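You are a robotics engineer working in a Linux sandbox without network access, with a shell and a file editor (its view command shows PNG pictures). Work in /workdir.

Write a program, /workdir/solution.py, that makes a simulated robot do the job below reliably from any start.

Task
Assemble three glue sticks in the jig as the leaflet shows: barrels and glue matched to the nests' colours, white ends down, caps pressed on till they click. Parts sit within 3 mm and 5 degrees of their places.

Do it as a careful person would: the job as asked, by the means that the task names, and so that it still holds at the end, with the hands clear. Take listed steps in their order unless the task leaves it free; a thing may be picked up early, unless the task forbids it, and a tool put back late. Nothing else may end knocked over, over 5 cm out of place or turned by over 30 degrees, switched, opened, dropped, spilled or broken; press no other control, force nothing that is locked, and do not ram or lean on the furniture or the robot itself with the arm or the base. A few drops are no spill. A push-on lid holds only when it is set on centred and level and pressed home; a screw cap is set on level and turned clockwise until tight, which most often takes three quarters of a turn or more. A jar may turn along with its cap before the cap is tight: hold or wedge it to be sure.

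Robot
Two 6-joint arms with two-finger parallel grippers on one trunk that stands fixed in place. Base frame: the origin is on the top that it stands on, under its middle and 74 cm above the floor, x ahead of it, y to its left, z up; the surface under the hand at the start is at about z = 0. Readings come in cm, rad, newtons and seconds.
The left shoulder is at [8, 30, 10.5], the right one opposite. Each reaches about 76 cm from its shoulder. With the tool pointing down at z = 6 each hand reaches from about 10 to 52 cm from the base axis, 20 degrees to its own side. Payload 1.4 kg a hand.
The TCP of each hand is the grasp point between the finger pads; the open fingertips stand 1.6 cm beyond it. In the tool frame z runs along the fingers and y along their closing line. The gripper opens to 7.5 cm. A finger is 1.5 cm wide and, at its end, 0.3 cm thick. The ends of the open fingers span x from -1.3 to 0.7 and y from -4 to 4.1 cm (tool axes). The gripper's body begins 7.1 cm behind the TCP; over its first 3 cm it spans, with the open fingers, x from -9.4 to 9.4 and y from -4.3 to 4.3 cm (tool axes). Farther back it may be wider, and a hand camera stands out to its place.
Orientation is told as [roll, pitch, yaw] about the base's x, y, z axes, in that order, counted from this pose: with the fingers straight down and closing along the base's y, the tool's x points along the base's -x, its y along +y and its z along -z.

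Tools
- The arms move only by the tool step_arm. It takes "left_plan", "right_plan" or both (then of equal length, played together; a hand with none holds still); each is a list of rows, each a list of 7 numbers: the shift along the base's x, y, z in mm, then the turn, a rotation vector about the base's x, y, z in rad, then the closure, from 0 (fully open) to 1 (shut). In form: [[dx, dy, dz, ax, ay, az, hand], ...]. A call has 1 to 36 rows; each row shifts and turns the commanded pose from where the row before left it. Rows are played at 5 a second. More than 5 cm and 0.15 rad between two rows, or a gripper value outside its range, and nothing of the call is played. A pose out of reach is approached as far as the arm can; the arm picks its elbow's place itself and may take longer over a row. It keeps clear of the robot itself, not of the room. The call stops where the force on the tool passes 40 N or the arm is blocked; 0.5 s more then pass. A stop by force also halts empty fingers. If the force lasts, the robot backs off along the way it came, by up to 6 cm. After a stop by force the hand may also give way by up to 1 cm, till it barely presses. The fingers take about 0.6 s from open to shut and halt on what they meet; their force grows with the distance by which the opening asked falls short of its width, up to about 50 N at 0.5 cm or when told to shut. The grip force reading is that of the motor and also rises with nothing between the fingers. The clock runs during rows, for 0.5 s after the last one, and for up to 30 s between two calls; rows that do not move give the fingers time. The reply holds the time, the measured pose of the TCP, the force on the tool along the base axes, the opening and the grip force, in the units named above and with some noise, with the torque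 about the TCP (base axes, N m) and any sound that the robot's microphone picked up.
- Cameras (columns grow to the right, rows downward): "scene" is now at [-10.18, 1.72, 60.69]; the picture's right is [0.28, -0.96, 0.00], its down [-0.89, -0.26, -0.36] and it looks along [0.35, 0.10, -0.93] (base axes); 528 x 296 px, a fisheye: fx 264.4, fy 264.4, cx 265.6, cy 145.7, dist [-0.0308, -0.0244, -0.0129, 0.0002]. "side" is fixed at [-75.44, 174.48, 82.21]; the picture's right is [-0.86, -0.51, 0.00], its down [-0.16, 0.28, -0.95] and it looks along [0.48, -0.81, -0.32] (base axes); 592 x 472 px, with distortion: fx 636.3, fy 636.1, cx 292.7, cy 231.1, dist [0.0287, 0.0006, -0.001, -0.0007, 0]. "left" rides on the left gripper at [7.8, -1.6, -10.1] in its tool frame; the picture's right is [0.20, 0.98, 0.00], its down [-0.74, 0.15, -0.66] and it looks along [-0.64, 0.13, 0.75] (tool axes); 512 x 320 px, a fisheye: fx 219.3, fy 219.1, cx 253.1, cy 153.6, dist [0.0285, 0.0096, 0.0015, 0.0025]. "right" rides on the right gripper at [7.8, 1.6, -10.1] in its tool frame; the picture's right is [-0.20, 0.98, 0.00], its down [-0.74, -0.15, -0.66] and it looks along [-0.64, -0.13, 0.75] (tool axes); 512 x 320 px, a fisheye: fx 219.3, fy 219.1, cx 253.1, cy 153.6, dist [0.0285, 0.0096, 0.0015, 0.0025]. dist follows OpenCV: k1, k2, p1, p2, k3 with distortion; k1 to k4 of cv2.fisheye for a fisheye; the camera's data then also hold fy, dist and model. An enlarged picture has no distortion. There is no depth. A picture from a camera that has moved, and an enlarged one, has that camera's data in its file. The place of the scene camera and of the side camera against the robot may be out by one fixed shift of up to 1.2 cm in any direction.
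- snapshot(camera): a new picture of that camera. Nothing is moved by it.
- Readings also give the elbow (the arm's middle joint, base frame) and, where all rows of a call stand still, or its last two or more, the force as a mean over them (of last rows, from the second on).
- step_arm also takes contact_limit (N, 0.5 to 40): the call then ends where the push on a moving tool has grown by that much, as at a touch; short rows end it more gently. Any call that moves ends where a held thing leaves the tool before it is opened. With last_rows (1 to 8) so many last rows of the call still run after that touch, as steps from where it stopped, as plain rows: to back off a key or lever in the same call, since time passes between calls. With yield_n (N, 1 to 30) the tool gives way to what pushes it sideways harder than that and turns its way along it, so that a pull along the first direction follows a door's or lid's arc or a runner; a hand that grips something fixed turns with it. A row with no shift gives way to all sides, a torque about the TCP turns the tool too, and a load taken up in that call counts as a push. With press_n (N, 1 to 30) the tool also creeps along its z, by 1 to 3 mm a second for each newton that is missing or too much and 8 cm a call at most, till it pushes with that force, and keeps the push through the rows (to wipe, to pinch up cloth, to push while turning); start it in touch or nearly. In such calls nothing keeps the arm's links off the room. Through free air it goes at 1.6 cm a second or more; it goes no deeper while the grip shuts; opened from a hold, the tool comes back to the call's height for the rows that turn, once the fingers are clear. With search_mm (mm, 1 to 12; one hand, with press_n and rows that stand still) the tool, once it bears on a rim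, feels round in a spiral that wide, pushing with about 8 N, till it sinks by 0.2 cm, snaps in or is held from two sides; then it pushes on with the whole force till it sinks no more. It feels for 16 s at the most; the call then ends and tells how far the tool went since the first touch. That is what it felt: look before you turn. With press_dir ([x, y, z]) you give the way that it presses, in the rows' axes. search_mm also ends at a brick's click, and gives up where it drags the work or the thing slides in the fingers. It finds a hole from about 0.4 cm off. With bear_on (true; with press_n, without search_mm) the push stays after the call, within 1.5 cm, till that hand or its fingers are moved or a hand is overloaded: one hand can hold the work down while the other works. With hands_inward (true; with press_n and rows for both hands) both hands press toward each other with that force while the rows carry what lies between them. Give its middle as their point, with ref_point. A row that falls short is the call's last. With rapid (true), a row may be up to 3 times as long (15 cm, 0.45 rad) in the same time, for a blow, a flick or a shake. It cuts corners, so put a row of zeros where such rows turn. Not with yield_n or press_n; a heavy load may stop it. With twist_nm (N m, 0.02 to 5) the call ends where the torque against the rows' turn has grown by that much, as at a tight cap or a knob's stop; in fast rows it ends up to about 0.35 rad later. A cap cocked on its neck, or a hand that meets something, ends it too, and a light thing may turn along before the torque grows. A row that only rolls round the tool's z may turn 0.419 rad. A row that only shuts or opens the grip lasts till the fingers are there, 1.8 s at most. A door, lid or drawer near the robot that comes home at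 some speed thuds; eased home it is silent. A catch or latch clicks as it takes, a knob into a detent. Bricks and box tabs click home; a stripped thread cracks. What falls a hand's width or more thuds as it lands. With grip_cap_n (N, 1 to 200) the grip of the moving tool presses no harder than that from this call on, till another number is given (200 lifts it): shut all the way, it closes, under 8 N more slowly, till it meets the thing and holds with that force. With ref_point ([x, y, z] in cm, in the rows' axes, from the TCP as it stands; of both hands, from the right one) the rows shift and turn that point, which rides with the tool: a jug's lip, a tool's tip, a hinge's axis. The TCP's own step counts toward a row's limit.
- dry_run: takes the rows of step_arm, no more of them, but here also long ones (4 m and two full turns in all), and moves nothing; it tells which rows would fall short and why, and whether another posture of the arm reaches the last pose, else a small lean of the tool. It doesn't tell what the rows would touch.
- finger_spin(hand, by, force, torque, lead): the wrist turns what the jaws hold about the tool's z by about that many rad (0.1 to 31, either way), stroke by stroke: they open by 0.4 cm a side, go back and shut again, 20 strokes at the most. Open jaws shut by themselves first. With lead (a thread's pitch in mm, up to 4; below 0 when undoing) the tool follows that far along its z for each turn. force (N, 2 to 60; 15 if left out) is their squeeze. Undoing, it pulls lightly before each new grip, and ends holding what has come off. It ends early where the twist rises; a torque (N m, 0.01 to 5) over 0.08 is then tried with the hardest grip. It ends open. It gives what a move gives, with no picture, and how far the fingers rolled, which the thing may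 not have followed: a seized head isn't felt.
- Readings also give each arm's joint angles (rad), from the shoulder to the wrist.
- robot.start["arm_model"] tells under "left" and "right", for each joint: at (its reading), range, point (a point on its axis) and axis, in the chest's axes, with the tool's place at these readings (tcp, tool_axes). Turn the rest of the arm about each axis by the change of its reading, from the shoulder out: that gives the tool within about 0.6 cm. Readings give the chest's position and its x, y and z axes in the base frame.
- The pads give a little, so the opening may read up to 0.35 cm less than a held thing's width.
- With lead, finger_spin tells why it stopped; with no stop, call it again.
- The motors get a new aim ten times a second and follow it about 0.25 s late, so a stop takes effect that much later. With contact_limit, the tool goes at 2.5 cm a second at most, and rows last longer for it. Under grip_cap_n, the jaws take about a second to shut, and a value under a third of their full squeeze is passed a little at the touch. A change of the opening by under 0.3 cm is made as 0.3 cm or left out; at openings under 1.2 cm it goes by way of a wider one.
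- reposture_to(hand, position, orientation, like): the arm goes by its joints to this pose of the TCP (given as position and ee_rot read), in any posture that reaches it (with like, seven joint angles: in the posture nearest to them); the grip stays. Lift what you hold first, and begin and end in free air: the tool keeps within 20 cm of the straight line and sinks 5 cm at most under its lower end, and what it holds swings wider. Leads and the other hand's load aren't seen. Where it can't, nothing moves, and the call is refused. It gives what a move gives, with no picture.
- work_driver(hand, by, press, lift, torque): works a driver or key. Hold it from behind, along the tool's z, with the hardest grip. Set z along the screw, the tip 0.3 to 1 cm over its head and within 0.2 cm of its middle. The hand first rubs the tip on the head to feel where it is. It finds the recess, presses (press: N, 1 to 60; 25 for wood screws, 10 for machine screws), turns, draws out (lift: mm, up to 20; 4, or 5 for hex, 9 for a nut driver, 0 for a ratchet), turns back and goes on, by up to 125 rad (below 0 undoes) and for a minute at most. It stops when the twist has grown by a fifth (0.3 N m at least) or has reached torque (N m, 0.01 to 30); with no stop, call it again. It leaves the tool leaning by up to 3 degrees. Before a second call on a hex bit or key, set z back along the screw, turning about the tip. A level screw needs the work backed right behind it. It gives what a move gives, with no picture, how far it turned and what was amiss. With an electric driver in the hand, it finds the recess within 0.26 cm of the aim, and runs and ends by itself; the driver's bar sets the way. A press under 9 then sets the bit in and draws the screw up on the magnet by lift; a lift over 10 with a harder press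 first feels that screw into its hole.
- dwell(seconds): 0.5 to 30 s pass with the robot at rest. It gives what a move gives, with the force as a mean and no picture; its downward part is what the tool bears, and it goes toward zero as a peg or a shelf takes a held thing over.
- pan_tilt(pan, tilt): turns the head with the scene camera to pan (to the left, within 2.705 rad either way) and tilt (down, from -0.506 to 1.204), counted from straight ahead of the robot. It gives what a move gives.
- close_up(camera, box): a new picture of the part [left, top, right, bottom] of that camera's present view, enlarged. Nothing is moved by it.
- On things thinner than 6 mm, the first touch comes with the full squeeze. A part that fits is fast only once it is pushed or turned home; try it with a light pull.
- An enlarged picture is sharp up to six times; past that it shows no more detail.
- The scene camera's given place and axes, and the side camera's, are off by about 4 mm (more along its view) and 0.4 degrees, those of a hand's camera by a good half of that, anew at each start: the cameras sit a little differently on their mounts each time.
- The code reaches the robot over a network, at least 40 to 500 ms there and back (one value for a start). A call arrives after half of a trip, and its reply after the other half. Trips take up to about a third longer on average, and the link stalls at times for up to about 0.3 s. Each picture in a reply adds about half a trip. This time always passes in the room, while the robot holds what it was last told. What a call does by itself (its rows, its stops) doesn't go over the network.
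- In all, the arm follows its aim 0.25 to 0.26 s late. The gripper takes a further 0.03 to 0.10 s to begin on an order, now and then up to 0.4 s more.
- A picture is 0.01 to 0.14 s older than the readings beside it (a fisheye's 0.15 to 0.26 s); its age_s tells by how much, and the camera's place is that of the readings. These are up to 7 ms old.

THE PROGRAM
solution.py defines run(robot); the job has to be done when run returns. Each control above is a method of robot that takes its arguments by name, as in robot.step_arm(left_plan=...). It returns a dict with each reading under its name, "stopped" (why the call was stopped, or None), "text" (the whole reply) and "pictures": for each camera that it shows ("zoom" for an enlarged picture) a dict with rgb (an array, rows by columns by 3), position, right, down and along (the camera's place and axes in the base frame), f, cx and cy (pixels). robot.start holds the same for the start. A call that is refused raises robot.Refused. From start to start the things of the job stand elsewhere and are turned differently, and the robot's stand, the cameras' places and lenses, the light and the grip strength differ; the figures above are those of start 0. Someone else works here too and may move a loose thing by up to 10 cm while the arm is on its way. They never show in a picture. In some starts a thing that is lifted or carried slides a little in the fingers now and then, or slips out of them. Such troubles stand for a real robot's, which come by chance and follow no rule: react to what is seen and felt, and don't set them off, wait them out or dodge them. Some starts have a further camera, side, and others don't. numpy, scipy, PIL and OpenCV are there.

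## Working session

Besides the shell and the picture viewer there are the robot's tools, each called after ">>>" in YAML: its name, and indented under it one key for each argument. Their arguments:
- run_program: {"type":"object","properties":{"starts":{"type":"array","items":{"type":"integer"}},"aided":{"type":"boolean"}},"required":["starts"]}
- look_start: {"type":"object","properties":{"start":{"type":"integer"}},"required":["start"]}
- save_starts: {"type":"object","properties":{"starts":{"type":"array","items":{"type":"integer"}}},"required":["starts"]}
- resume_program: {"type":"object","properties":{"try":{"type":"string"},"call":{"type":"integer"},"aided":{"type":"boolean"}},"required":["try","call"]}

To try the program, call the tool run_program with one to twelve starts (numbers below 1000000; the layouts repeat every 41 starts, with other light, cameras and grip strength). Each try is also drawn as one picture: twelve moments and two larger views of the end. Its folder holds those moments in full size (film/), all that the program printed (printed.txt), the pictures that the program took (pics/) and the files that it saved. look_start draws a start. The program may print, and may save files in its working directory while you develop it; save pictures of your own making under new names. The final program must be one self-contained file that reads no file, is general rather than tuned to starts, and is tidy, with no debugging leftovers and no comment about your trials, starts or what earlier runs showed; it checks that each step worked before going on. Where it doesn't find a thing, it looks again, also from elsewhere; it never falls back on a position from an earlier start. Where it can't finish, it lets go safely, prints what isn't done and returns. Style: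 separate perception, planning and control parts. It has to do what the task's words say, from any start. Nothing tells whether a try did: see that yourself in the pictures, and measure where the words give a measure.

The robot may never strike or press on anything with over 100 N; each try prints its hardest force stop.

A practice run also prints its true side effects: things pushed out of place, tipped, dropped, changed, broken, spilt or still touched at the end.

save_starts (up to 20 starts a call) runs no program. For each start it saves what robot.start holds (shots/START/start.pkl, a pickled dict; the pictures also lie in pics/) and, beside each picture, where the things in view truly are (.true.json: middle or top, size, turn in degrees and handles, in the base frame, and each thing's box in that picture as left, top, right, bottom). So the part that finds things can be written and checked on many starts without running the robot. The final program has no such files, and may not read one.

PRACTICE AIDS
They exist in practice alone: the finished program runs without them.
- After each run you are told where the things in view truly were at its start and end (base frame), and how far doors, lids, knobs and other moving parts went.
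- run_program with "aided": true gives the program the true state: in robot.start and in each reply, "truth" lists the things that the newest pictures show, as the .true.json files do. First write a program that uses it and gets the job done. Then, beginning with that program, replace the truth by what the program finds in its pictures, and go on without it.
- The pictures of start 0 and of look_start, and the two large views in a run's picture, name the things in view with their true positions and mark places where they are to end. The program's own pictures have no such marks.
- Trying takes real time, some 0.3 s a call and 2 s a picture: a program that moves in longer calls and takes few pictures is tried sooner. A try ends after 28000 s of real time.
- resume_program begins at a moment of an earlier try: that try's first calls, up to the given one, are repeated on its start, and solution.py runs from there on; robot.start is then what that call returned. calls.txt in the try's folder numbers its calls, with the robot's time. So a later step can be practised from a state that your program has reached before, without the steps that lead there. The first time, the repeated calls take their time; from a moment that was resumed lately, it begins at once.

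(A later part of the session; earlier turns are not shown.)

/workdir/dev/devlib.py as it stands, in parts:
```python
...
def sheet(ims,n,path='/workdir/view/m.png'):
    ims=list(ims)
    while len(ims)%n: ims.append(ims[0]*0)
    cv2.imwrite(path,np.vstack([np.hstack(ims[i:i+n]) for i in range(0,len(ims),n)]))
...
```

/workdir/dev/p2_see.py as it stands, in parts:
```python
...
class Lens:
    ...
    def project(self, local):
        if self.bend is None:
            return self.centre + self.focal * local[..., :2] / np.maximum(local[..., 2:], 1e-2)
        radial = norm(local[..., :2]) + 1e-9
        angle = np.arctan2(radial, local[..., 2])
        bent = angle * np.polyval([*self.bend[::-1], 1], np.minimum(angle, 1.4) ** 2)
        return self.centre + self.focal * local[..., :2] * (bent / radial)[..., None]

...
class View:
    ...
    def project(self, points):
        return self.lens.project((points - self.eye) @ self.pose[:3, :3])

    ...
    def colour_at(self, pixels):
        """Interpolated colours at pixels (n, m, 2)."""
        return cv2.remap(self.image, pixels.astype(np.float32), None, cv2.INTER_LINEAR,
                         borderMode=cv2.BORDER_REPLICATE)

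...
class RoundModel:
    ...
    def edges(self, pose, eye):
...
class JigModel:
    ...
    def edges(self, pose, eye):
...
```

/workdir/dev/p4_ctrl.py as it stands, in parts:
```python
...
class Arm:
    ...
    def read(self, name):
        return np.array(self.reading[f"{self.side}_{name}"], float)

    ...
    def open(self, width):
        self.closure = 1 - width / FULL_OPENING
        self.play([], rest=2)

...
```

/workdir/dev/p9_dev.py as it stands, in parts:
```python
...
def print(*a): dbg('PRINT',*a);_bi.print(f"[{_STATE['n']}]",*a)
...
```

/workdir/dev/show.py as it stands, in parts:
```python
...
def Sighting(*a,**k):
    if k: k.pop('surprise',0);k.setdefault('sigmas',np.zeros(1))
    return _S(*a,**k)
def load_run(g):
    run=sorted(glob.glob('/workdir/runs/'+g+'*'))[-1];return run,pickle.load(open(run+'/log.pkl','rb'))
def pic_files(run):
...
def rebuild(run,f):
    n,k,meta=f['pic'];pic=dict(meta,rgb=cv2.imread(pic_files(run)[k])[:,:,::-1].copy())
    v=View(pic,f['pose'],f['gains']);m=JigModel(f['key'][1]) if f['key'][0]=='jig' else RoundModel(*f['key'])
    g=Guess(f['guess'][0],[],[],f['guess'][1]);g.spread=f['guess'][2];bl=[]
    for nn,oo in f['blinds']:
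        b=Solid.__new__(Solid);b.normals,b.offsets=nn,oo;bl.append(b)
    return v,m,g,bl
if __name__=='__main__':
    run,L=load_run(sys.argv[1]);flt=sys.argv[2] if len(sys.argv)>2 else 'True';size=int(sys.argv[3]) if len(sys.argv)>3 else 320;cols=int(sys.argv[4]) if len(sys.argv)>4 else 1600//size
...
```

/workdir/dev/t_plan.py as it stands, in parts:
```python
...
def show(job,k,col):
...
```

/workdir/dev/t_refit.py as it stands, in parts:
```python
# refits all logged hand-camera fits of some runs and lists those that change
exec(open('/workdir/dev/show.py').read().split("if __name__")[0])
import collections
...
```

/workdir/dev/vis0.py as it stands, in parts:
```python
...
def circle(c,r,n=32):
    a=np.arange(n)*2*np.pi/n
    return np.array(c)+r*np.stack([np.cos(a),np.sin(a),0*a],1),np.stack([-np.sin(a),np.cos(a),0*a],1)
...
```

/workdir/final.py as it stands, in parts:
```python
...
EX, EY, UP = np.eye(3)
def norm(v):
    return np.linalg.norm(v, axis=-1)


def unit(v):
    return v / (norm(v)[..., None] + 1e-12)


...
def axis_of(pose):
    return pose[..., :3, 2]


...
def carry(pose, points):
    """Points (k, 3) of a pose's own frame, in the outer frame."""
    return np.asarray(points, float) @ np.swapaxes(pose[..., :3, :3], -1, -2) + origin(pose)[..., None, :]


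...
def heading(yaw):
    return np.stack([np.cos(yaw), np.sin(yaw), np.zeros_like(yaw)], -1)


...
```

```bash
cd /workdir; for r in 3 10 20; do grep -h "sight cap\|measure_grip cap" runs/017_start$r/out.txt | awk -v r=$r '{n=substr($0,2,4)+0; if ((r==3&&n>260&&n<430)||(r==10&&n>350&&n<400)||(r==20&&n>378&&n<450)) print r, $0}' | sed 's/None like//; s/d \[.*deg//' | cut -c1-130; done
```

```text
3 [ 267   398]   ok sight cap  0.89 sup 0.80 n 78  centre [33.65 -2.27  2.07] tilt 0.3 true [33.0, -1.3, 1.9] 0
3 [ 269   399]   ok sight cap  0.89 sup 0.81 n 79  centre [33.75 -2.21  2.09] tilt 0.6 true [33.0, -1.3, 1.9] 0
3 [ 274   406]   ok measure_grip cap  0.89 sup 0.75 n 61  centre [33.68 -1.85  6.91] tilt 0.6 true [32.9, -1.1, 6.6] 1
3 [ 276   410]   ok measure_grip cap  0.90 sup 0.88 n 61  centre [28.68 11.55 16.54] tilt 1.3 true [27.9, 12.2, 16.5] 1
3 [ 277   410]   ok measure_grip cap  0.91 sup 0.90 n 62  centre [28.68 11.54 16.53] tilt 1.3 true [27.9, 12.2, 16.5] 1
3 [ 286   418]   ok measure_grip cap  0.89 sup 0.93 n 63  centre [28.7  11.86 15.56] tilt 0.8 true [28.0, 12.6, 15.5] 1
3 [ 292   423]   ok measure_grip cap  0.89 sup 0.93 n 63  centre [28.76 11.85 13.69] tilt 0.9 true [28.1, 12.5, 13.7] 1
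3 [ 311   450]   ok sight cap  0.96 sup 0.82 n 80  centre [47.34 -6.49  1.94] tilt 0.4 true [46.3, -5.5, 1.5] 180
3 [ 314   452]   ok sight cap  0.95 sup 0.84 n 82  centre [47.52 -6.28  2.  ] tilt 0.5 true [46.3, -5.5, 1.5] 180
3 [ 319   459]   ok measure_grip cap  0.92 sup 0.77 n 62  centre [47.59 -6.13  8.15] tilt 3.4 true [46.7, -5.5, 7.3] 179
3 [ 343   501]   ok sight cap  0.75 sup 0.71 n 70  centre [ 31.49 -14.23   2.47] tilt 0.7 true [30.9, -13.1, 1.9] 0
3 [ 345   503]   ok sight cap  0.73 sup 0.64 n 63  centre [ 31.53 -14.24   2.56] tilt 0.9 true [30.9, -13.1, 1.9] 0
3 [ 350   510]   ok measure_grip cap  0.96 sup 0.96 n 81  centre [ 31.57 -14.06   7.87] tilt 1.1 true [30.8, -13.1, 7.1] 0
3 [ 352   515]   ok measure_grip cap  0.90 sup 0.87 n 74  centre [28.54 19.42 15.83] tilt 0.9 true [27.8, 20.0, 15.9] 1
3 [ 353   515]   ok measure_grip cap  0.90 sup 0.89 n 76  centre [28.53 19.42 15.83] tilt 0.9 true [27.8, 20.0, 15.9] 1
3 [ 356   518]   ok measure_grip cap  0.90 sup 0.92 n 77  centre [28.67 19.46 15.49] tilt 0.8 true [27.9, 20.1, 15.5] 1
3 [ 358   520]   ok measure_grip cap  0.86 sup 0.93 n 66  centre [28.66 19.37 13.48] tilt 0.9 true [28.0, 20.0, 13.5] 1
3 [ 378   553]   ok sight cap  0.97 sup 0.85 n 83  centre [38.95  6.73  1.15] tilt 89.6 true [39.1, 6.8, 1.8] 90
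3 [ 381   556]   ok sight cap  1.00 sup 0.86 n 84  centre [39.01  6.78  1.1 ] tilt 89.4 true [39.1, 6.8, 1.8] 90
3 [ 387   564]   ok measure_grip cap  1.00 sup 0.86 n 56  centre [39.02  6.45  5.93] tilt 108.5 true [39.1, 6.5, 6.5] 71
3 [ 389   570]   ok measure_grip cap  1.00 sup 0.83 n 54  centre [ 20.48 -16.02   6.9 ] tilt 90.8 true [20.1, -15.5, 7.1] 88
3 [ 402   592]   ok sight cap  0.98 sup 0.87 n 61  centre [ 21.04 -16.08   1.53] tilt 89.2 true [21.2, -16.2, 1.8] 90
3 [ 404   593]   ok sight cap  0.98 sup 0.93 n 65  centre [ 21.07 -16.12   1.58] tilt 88.8 true [21.2, -16.2, 1.8] 90
3 [ 409   600]   ok measure_grip cap  0.95 sup 0.97 n 59  centre [ 20.87 -16.06   6.21] tilt 89.7 true [21.0, -16.2, 6.7] 90
3 [ 421   621]   ok sight cap  1.00 sup 0.85 n 83  centre [ 34.05 -27.69   2.75] tilt 1.7 true [33.4, -26.4, 1.5] 180
3 [ 423   622]   ok sight cap  1.00 sup 0.82 n 80  centre [ 34.08 -27.66   2.75] tilt 1.9 true [33.4, -26.4, 1.5] 180
10 [ 374   478]   NO sight cap  -0.05 sup 0.18 n 18  centre [62.91 58.67  1.92] tilt 0.2 true [45.4, 31.5, 1.8] 90
10 [ 396   512]   NO sight cap  0.00 sup 0.20 n 20  centre [63.19 60.26  2.  ] tilt 0.1 true [45.4, 31.5, 1.8] 90
20 [ 398   501]   ok sight cap  0.72 sup 0.69 n 33  centre [ 51.07 -35.5    1.26] tilt 0.1 true [51.3, -36.1, 1.5] 180
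20 [ 400   502]   ok sight cap  0.74 sup 0.90 n 43  centre [ 51.32 -35.31   1.05] tilt 0.1 true [51.3, -36.1, 1.5] 180
20 [ 405   510]   ok measure_grip cap  0.61 sup 0.78 n 36  centre [ 51.03 -35.28   5.01] tilt 0.8 true [51.0, -35.9, 5.6] 180
20 [ 408   522]   ok measure_grip cap  0.80 sup 0.96 n 47  centre [ 27.69 -19.46  16.96] tilt 1.3 true [28.0, -19.8, 17.4] 178
20 [ 409   522]   ok measure_grip cap  0.79 sup 0.96 n 46  centre [ 27.69 -19.46  16.97] tilt 1.3 true [28.0, -19.8, 17.4] 178
20 [ 414   527]   ok measure_grip cap  0.77 sup 0.98 n 47  centre [ 27.75 -19.8   15.39] tilt 0.7 true [28.0, -20.1, 15.8] 176
20 [ 416   530]   ok measure_grip cap  0.75 sup 0.98 n 47  centre [ 27.73 -19.78  15.38] tilt 0.7 true [28.0, -20.1, 15.8] 176
20 [ 417   530]   ok measure_grip cap  0.88 sup 0.67 n 35  centre [ 27.78 -19.74  15.73] tilt 2.7 true [28.0, -20.1, 15.8] 176
20 [ 426   544]   ok measure_grip cap  0.58 sup 0.91 n 41  centre [15.45 -7.57  6.8 ] tilt 23.2 true [16.2, -7.3, 6.0] 156
```

```bash
cd /workdir; cat > dev/t_crop.py <<'EOF'
# python3 dev/t_crop.py size cols run:n[,n]:who ... gamma-brightened crops around the logged fit
exec(open('/workdir/dev/show.py').read().split("if __name__")[0])
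size,cols=int(sys.argv[1]),int(sys.argv[2]);ims=[]
for a in sys.argv[3:]:
    g,ns,who=a.split(':');run,L=load_run(g+'' if g[-1]=='*' else g+'');ex=glob.glob('/workdir/runs/'+g)
    if ex: run=ex[0];L=pickle.load(open(run+'/log.pkl','rb'))
    for f in L['fits']:
        if f['pic'][0] in map(int,ns.split(',')) and f['who'].startswith(who) and (who!='find' or f['result']['support']>0.5):
            v,m,gg,bl=rebuild(run,f);S=Sighting(**f['result']);e=m.edges(S.pose,v.eye);px=v.project(e.points)
            im=np.ascontiguousarray(np.clip(255*(v.image/255)**0.6,0,255).astype('u1')[:,:,::-1])
            lo,hi=px.min(0),px.max(0);c=(lo+hi)/2;h=(hi-lo).max()*0.68;s=size/(2*h)
            im=cv2.warpAffine(im,np.array([[s,0,-s*(c[0]-h)],[0,s,-s*(c[1]-h)]]),(size,size),flags=cv2.INTER_CUBIC)
            if os.environ.get('O'):
                for p in (px[e.facing]-c+h)*s: cv2.circle(im,(int(p[0]),int(p[1])),1,(0,0,255),-1)
            cv2.putText(im,f'{g[4:]} {f["pic"][0]} {f["who"][:5]} s{S.support:.2f}',(3,13),0,0.45,(0,255,255));ims.append(im)
sheet(ims,min(cols,len(ims)))
EOF
grep -h "ok find cap" runs/017_start3/out.txt runs/017_start20/out.txt runs/017_start10/out.txt| sed 's/None like//; s/d \[.*deg//' | cut -c1-130 | awk '{n=substr($0,2,4)+0; if (n<470) print}'; python3 dev/t_crop.py 260 5 017_start3:267,311,378,402,421:sight 017_start3:274,319,387,389,409:meas 017_start20:398,400:sight 017_start20:405,408,426:meas
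```

```text
[  12    11]   ok find cap  0.81 sup 0.68 n 38  centre [ 31.13 -13.75   2.08] tilt 88.8 true [30.9, -13.1, 1.9] 0
[  12    11]   ok find cap  0.90 sup 0.58 n 58  centre [33.41 -2.01  2.04] tilt 91.7 true [33.0, -1.3, 1.9] 0
[  12    11]   ok find cap  0.86 sup 0.91 n 52  centre [ 31.46 -13.8    1.77] tilt 0.3 true [30.9, -13.1, 1.9] 0
[  12    11]   ok find cap  0.87 sup 0.88 n 88  centre [33.66 -1.97  1.74] tilt 0.3 true [33.0, -1.3, 1.9] 0
[  12    11]   ok find cap  0.90 sup 0.58 n 58  centre [33.41 -2.01  2.04] tilt 91.7 true [33.0, -1.3, 1.9] 0
[  12    11]   ok find cap  0.87 sup 0.88 n 88  centre [33.66 -1.97  1.74] tilt 0.3 true [33.0, -1.3, 1.9] 0
[  12    11]   ok find cap  0.78 sup 0.82 n 82  centre [32.55 -7.87  1.78] tilt 0.3 true [31.9, -7.2, 1.9] 0
[  12    11]   ok find cap  0.78 sup 0.82 n 82  centre [32.55 -7.87  1.78] tilt 0.3 true [31.9, -7.2, 1.9] 0
[ 264   387]   ok find cap  0.99 sup 0.69 n 69  centre [46.82 -6.24  1.64] tilt 0.2 true [46.3, -5.5, 1.5] 180
[ 264   387]   ok find cap  0.90 sup 0.53 n 40  centre [33.22 -1.96  2.31] tilt 90.4 true [33.0, -1.3, 1.9] 0
[ 337   482]   ok find cap  0.84 sup 0.85 n 85  centre [39.    5.66  2.09] tilt 90.5 true [39.1, 6.8, 1.8] 90
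[ 337   482]   ok find cap  0.66 sup 0.63 n 54  centre [ 7.32 20.14  2.02] tilt 90.1 true [28.0, 12.5, 11.5] 0
[ 337   482]   ok find cap  0.62 sup 0.65 n 65  centre [39.24  5.37  1.65] tilt 0.1 true [39.1, 6.8, 1.8] 90
[ 418   609]   ok find cap  0.94 sup 0.86 n 86  centre [ 33.78 -27.06   1.71] tilt 0.2 true [33.4, -26.4, 1.5] 180
[ 418   609]   ok find cap  0.94 sup 0.66 n 66  centre [ 33.48 -26.89   2.01] tilt 89.5 true [33.4, -26.4, 1.5] 180
[  11    12]   ok find cap  0.80 sup 0.75 n 75  centre [ 33.04 -43.96   2.  ] tilt 90.0 true [33.3, -44.3, 1.9] 0
[  11    12]   ok find cap  0.73 sup 0.83 n 83  centre [ 33.32 -44.28   1.69] tilt 0.3 true [33.3, -44.3, 1.9] 0
[  11    12]   ok find cap  0.65 sup 0.86 n 86  centre [ 35.27 -50.04   1.67] tilt 0.3 true [35.2, -50.0, 1.9] 0
[  11    12]   ok find cap  0.84 sup 0.78 n 73  centre [ 34.96 -49.67   2.  ] tilt 90.9 true [35.2, -50.0, 1.9] 0
[  11    12]   ok find cap  0.80 sup 0.86 n 81  centre [ 35.27 -50.04   1.67] tilt 0.3 true [35.2, -50.0, 1.9] 0
[  11    12]   ok find cap  0.75 sup 0.79 n 79  centre [ 37.13 -55.7    1.76] tilt 0.3 true [37.0, -55.7, 1.9] 0
[  11    12]   ok find cap  0.92 sup 0.78 n 71  centre [ 36.85 -55.33   2.02] tilt 92.5 true [37.0, -55.7, 1.9] 0
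[  11    12]   ok find cap  0.87 sup 0.82 n 75  centre [ 37.14 -55.7    1.76] tilt 0.3 true [37.0, -55.7, 1.9] 0
[ 315   377]   ok find cap  0.86 sup 0.83 n 54  centre [ 36.14 -16.42   1.96] tilt 90.6 true [36.6, -16.7, 1.8] 90
[ 315   377]   ok find cap  0.74 sup 0.65 n 45  centre [ 36.37 -16.53   1.76] tilt 0.1 true [36.6, -16.7, 1.8] 90
[ 390   462]   ok find cap  0.60 sup 0.69 n 38  centre [ 50.23 -35.11   2.14] tilt 90.9 true [51.3, -36.1, 1.5] 180
[ 390   462]   ok find cap  0.55 sup 0.84 n 46  centre [ 50.7  -35.34   1.82] tilt 0.1 true [51.3, -36.1, 1.5] 180
[ 448   570]   ok find cap  0.56 sup 0.72 n 72  centre [15.42 -6.79  1.67] tilt 0.3 true [16.0, -7.1, 1.5] 180
[  10    10]   ok find cap  0.77 sup 0.78 n 78  centre [36.99 -9.46  1.73] tilt 0.3 true [36.1, -9.0, 1.9] 0
[  10    10]   ok find cap  0.75 sup 0.76 n 58  centre [36.87 -3.43  1.8 ] tilt 0.3 true [36.0, -3.0, 1.9] 0
[  10    10]   ok find cap  0.75 sup 0.76 n 58  centre [36.87 -3.43  1.8 ] tilt 0.3 true [36.0, -3.0, 1.9] 0
[  10    10]   ok find cap  0.75 sup 0.75 n 75  centre [ 37.07 -15.48   1.72] tilt 0.3 true [36.2, -15.0, 1.9] 0
[  10    10]   ok find cap  0.75 sup 0.75 n 75  centre [ 37.07 -15.48   1.72] tilt 0.3 true [36.2, -15.0, 1.9] 0
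[ 292   368]   ok find cap  0.88 sup 0.64 n 64  centre [36.76 -9.47  1.98] tilt 86.9 true [36.1, -9.0, 1.9] 0
[ 292   368]   ok find cap  0.78 sup 0.70 n 70  centre [37.03 -9.52  1.74] tilt 0.3 true [36.1, -9.0, 1.9] 0
[ 362   456]   ok find cap  0.65 sup 0.63 n 54  centre [ 7.67 20.61  2.06] tilt 88.0 true [28.0, 2.5, 11.5] 0
[ 363   456]   ok find cap  0.67 sup 0.66 n 33  centre [62.03 58.01  2.06] tilt 91.8 true [45.4, 31.5, 1.8] 90
[ 363   456]   ok find cap  0.63 sup 0.79 n 30  centre [62.33 58.41  1.94] tilt 0.1 true [45.4, 31.5, 1.8] 90
[ 366   456]   ok find cap  0.68 sup 0.66 n 33  centre [62.01 57.97  2.05] tilt 92.0 true [45.4, 31.5, 1.8] 90
[ 366   456]   ok find cap  0.60 sup 0.79 n 30  centre [62.32 58.39  1.93] tilt 0.1 true [45.4, 31.5, 1.8] 90
[ 367   456]   ok find cap  0.67 sup 0.68 n 34  centre [62.02 57.97  2.05] tilt 92.0 true [45.4, 31.5, 1.8] 90
[ 367   456]   ok find cap  0.60 sup 0.82 n 31  centre [62.33 58.4   1.93] tilt 0.1 true [45.4, 31.5, 1.8] 90
[ 368   456]   ok find cap  0.68 sup 0.70 n 35  centre [62.01 57.98  2.05] tilt 92.0 true [45.4, 31.5, 1.8] 90
[ 368   456]   ok find cap  0.65 sup 0.79 n 30  centre [62.33 58.43  1.94] tilt 0.0 true [45.4, 31.5, 1.8] 90
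[ 390   496]   ok find cap  0.65 sup 0.66 n 57  centre [ 7.69 20.58  2.04] tilt 88.2 true [28.0, 2.5, 11.5] 0
[ 390   496]   ok find cap  0.68 sup 0.92 n 34  centre [63.36 58.94  1.83] tilt 0.1 true [45.4, 31.5, 1.8] 90
[ 412   530]   ok find cap  0.64 sup 0.92 n 35  centre [62.59 58.32  1.85] tilt 0.0 true [45.4, 31.5, 1.8] 90
[ 436   566]   ok find cap  0.64 sup 0.95 n 36  centre [63.09 59.37  1.86] tilt 0.0 true [45.4, 31.5, 1.8] 90
[ 458   600]   ok find cap  0.66 sup 0.95 n 36  centre [62.2  58.16  1.84] tilt 0.0 true [45.4, 31.5, 1.8] 90
```

View /workdir/view/m.png

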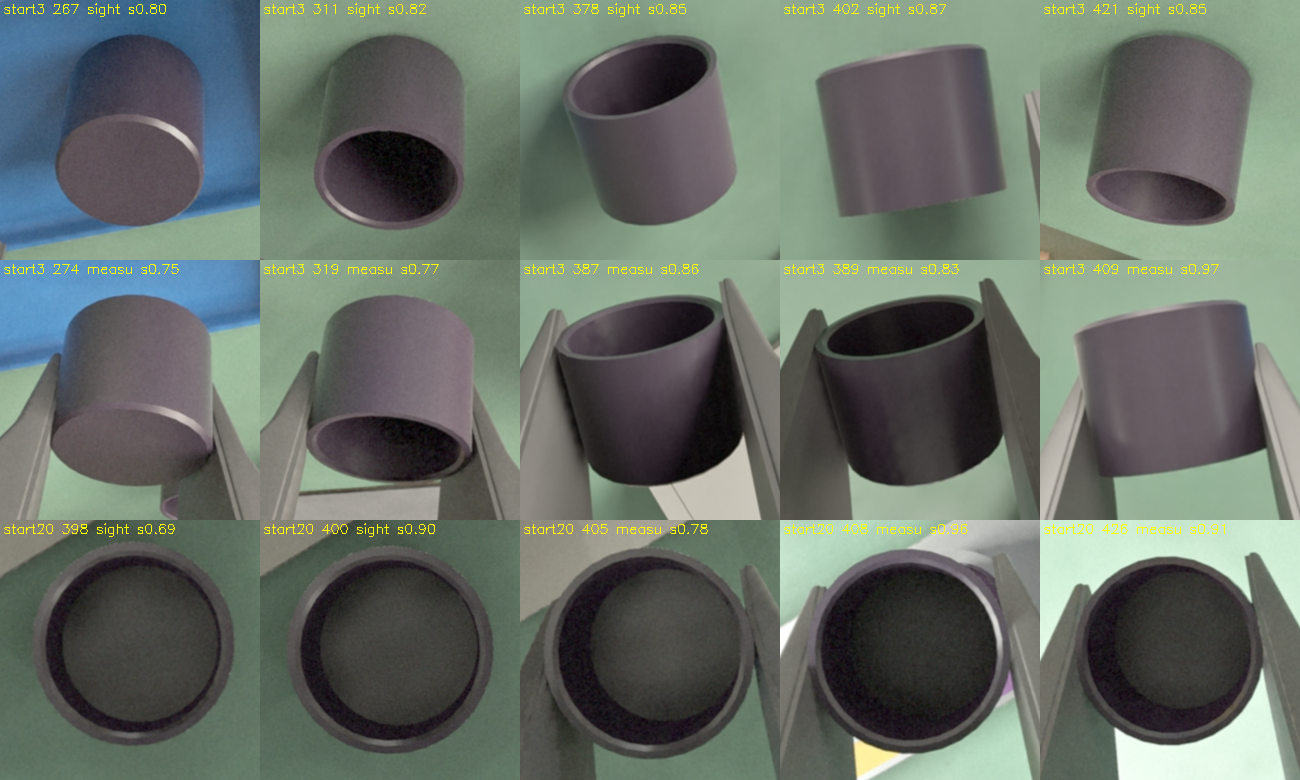

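```bash
cd /workdir; cat > dev/t_open.py <<'EOF'
exec(open('/workdir/dev/show.py').read().split("if __name__")[0])
def feat(v,pose,bl):
    tw=unit(v.eye-carry(pose,[(0,0,1.45)])[0])@axis_of(pose);lv=2.9 if tw>0 else 0
    c=abs(unit(v.eye-carry(pose,[(0,0,lv)])[0])@axis_of(pose))*np.sign((v.eye-carry(pose,[(0,0,lv)])[0])@axis_of(pose))*np.sign(tw)
    ring=heading(np.arange(24)*np.pi/12);g=lambda rs:v.colour_at(v.project(carry(pose,np.vstack([r*ring+lv*UP for r in rs]))).reshape(len(rs),24,2)).mean(-1)
    d=g((0.3,0.6,0.9,1.15,1.35));rim=g((1.6,1.66,1.72)).max(0);inner=g((1.3,1.4)).min(0)
    return tw>0,c,np.percentile(d,10)/np.percentile(d,90),np.median(inner/rim),np.median(d)
rows=[]
for run in sorted(glob.glob('/workdir/runs/01[5-9]*')+glob.glob('/workdir/runs/02*')):
    if not os.path.exists(run+'/log.pkl'): continue
    L=pickle.load(open(run+'/log.pkl','rb'));cnt={}
    for f in L['fits']:
        S=Sighting(**f['result'])
        if f['key'][0]=='cap' and f['who'] in('sight','find') and S.sure and f['truth']:
            c=carry(S.pose,[(0,0,1.45)])[0];t=min([t for t in f['truth'] if t['name'].endswith('cap')] or [dict(centre=[0,0,99],tilt=0)],key=lambda t:norm(np.array(t['centre'])-c))
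            up=abs(axis_of(S.pose)[2])>.9
            if norm(np.array(t['centre'])-c)>2.5 or up!=(abs(t['tilt']-90)>60): continue
            lab='closed' if t['tilt']<20 else 'open' if t['tilt']>160 else 'lying'
            v,m,g,bl=rebuild(run,f);rows.append((f['who'],lab,run[-11:],f['pic'][0],*feat(v,S.pose,bl)))
for who in('sight','find'):
    for lab in('closed','open','lying'):
        r=[x for x in rows if x[:2]==(who,lab)]
        if not r: continue
        a=np.array([x[5:] for x in r]);print(who,lab,len(r),'min',a.min(0),'p10',np.percentile(a,10,0),'max',a.max(0))
        if lab=='lying' or lab=='open' and who=='sight':
            for x in r[:14]: print('    ',x[2:5],np.array(x[5:]))
EOF
python3 dev/t_open.py
```

```text
sight closed 78 min [ 0.53  0.54  0.59 39.67] p10 [ 0.66  0.82  0.64 46.26] max [  0.77   0.96   0.99 104.93]
sight open 34 min [0.31 0.04 0.02 2.32] p10 [0.34 0.05 0.03 2.81] max [ 1.    0.42  0.52 42.83]
     ('017_start20', 398, np.True_) [ 1.    0.37  0.21 24.65]
     ('017_start20', 400, np.True_) [ 1.    0.42  0.2  24.97]
     ('017_start20', 457, np.True_) [0.67 0.14 0.03 2.76]
     ('017_start20', 460, np.True_) [0.66 0.14 0.03 3.12]
     ('017_start20', 611, np.True_) [0.72 0.12 0.05 3.3 ]
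     ('017_start20', 613, np.True_) [0.71 0.13 0.04 3.35]
     ('017_start20', 750, np.True_) [0.73 0.19 0.04 2.91]
     ('017_start20', 753, np.True_) [0.7  0.21 0.02 2.78]
     ('017_start20', 900, np.True_) [0.71 0.15 0.06 2.94]
     ('017_start20', 902, np.True_) [0.69 0.13 0.09 3.27]
     ('017_start20', 1033, np.True_) [0.77 0.07 0.08 2.8 ]
     ('017_start20', 1036, np.True_) [0.75 0.07 0.09 3.5 ]
     ('017_start20', 1152, np.True_) [0.77 0.17 0.03 2.32]
     ('017_start20', 1155, np.True_) [0.76 0.18 0.03 2.86]
sight lying 4 min [-0.07  0.11  0.32 14.55] p10 [-0.06  0.11  0.33 15.21] max [ 0.46  0.81  0.93 45.52]
     ('/017_start3', 378, np.True_) [ 0.43  0.11  0.32 14.55]
     ('/017_start3', 381, np.True_) [ 0.46  0.12  0.33 16.77]
     ('/017_start3', 402, np.True_) [-0.04  0.81  0.91 45.52]
     ('/017_start3', 404, np.True_) [-0.07  0.81  0.93 42.29]
find closed 68 min [ 0.63  0.89  0.74 40.02] p10 [ 0.64  0.93  0.75 44.6 ] max [ 0.82  0.98  1.   74.27]
find open 17 min [0.65 0.   0.06 2.29] p10 [0.75 0.03 0.06 2.49] max [0.94 0.18 0.16 5.43]
find lying 8 min [0.13 0.05 0.5  7.49] p10 [ 0.34  0.2   0.66 24.43] max [  0.69   0.67   1.   189.93]
     ('017_start10', 368, np.True_) [ 0.54  0.52  0.77 36.07]
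     ('017_start10', 481, np.False_) [ 0.57  0.5   0.81 33.66]
     ('017_start10', 505, np.True_) [ 0.13  0.36  0.92 69.05]
     ('017_start10', 562, np.False_) [ 0.69  0.67  0.72 32.5 ]
     ('017_start10', 584, np.False_) [ 0.58  0.52  0.76 32.07]
     ('017_start10', 627, np.False_) [ 0.64  0.67  0.75 31.69]
     ('017_start20', 315, np.True_) [  0.6    0.26   1.   189.93]
     ('/017_start3', 337, np.True_) [0.43 0.05 0.5  7.49]
```

```bash
cd /workdir; ls; ls dev; wc -l dev/p*.py; cat dev/build.sh
```

```text
__pycache__
dev
final.py
pics
runs
shots
solution.py
start0
view
build.sh
calls.py
devlib.py
ds.py
e1.py
e2.py
e3.py
e4.py
e5.py
exp_base.py
jigfit.py
kin0.py
mont.py
multi.py
p1_base.py
p2_see.py
p2b_survey.py
p3_plan.py
p4_ctrl.py
p5_task.py
p9_dev.py
seg.sh
show.py
slides.py
sub.py
sum.py
t_acc.py
t_bar.py
t_conf.py
t_crop.py
t_dark.py
t_dark2.py
t_fall.py
t_jig.py
t_lag.py
t_mouth.py
t_neg.py
t_open.py
t_plan.py
t_press.py
t_prof.py
t_refit.py
t_rough.py
t_round.py
t_shape.py
t_survey.py
t_zoom.py
track.py
vis0.py
  142 dev/p1_base.py
  404 dev/p2_see.py
  293 dev/p2b_survey.py
  375 dev/p3_plan.py
  187 dev/p4_ctrl.py
  437 dev/p5_task.py
   90 dev/p9_dev.py
 1928 total
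#!/bin/bash
cd /workdir/dev
cat p1_base.py p2_see.py p2b_survey.py p3_plan.py p4_ctrl.py p5_task.py > ../final.py
if [ "$1" = final ]; then cp ../final.py ../solution.py; else cat ../final.py p9_dev.py > ../solution.py; echo "DROPS=dict($1)" >> ../solution.py; fi
python3 -m py_compile ../solution.py && wc -l ../solution.py
```

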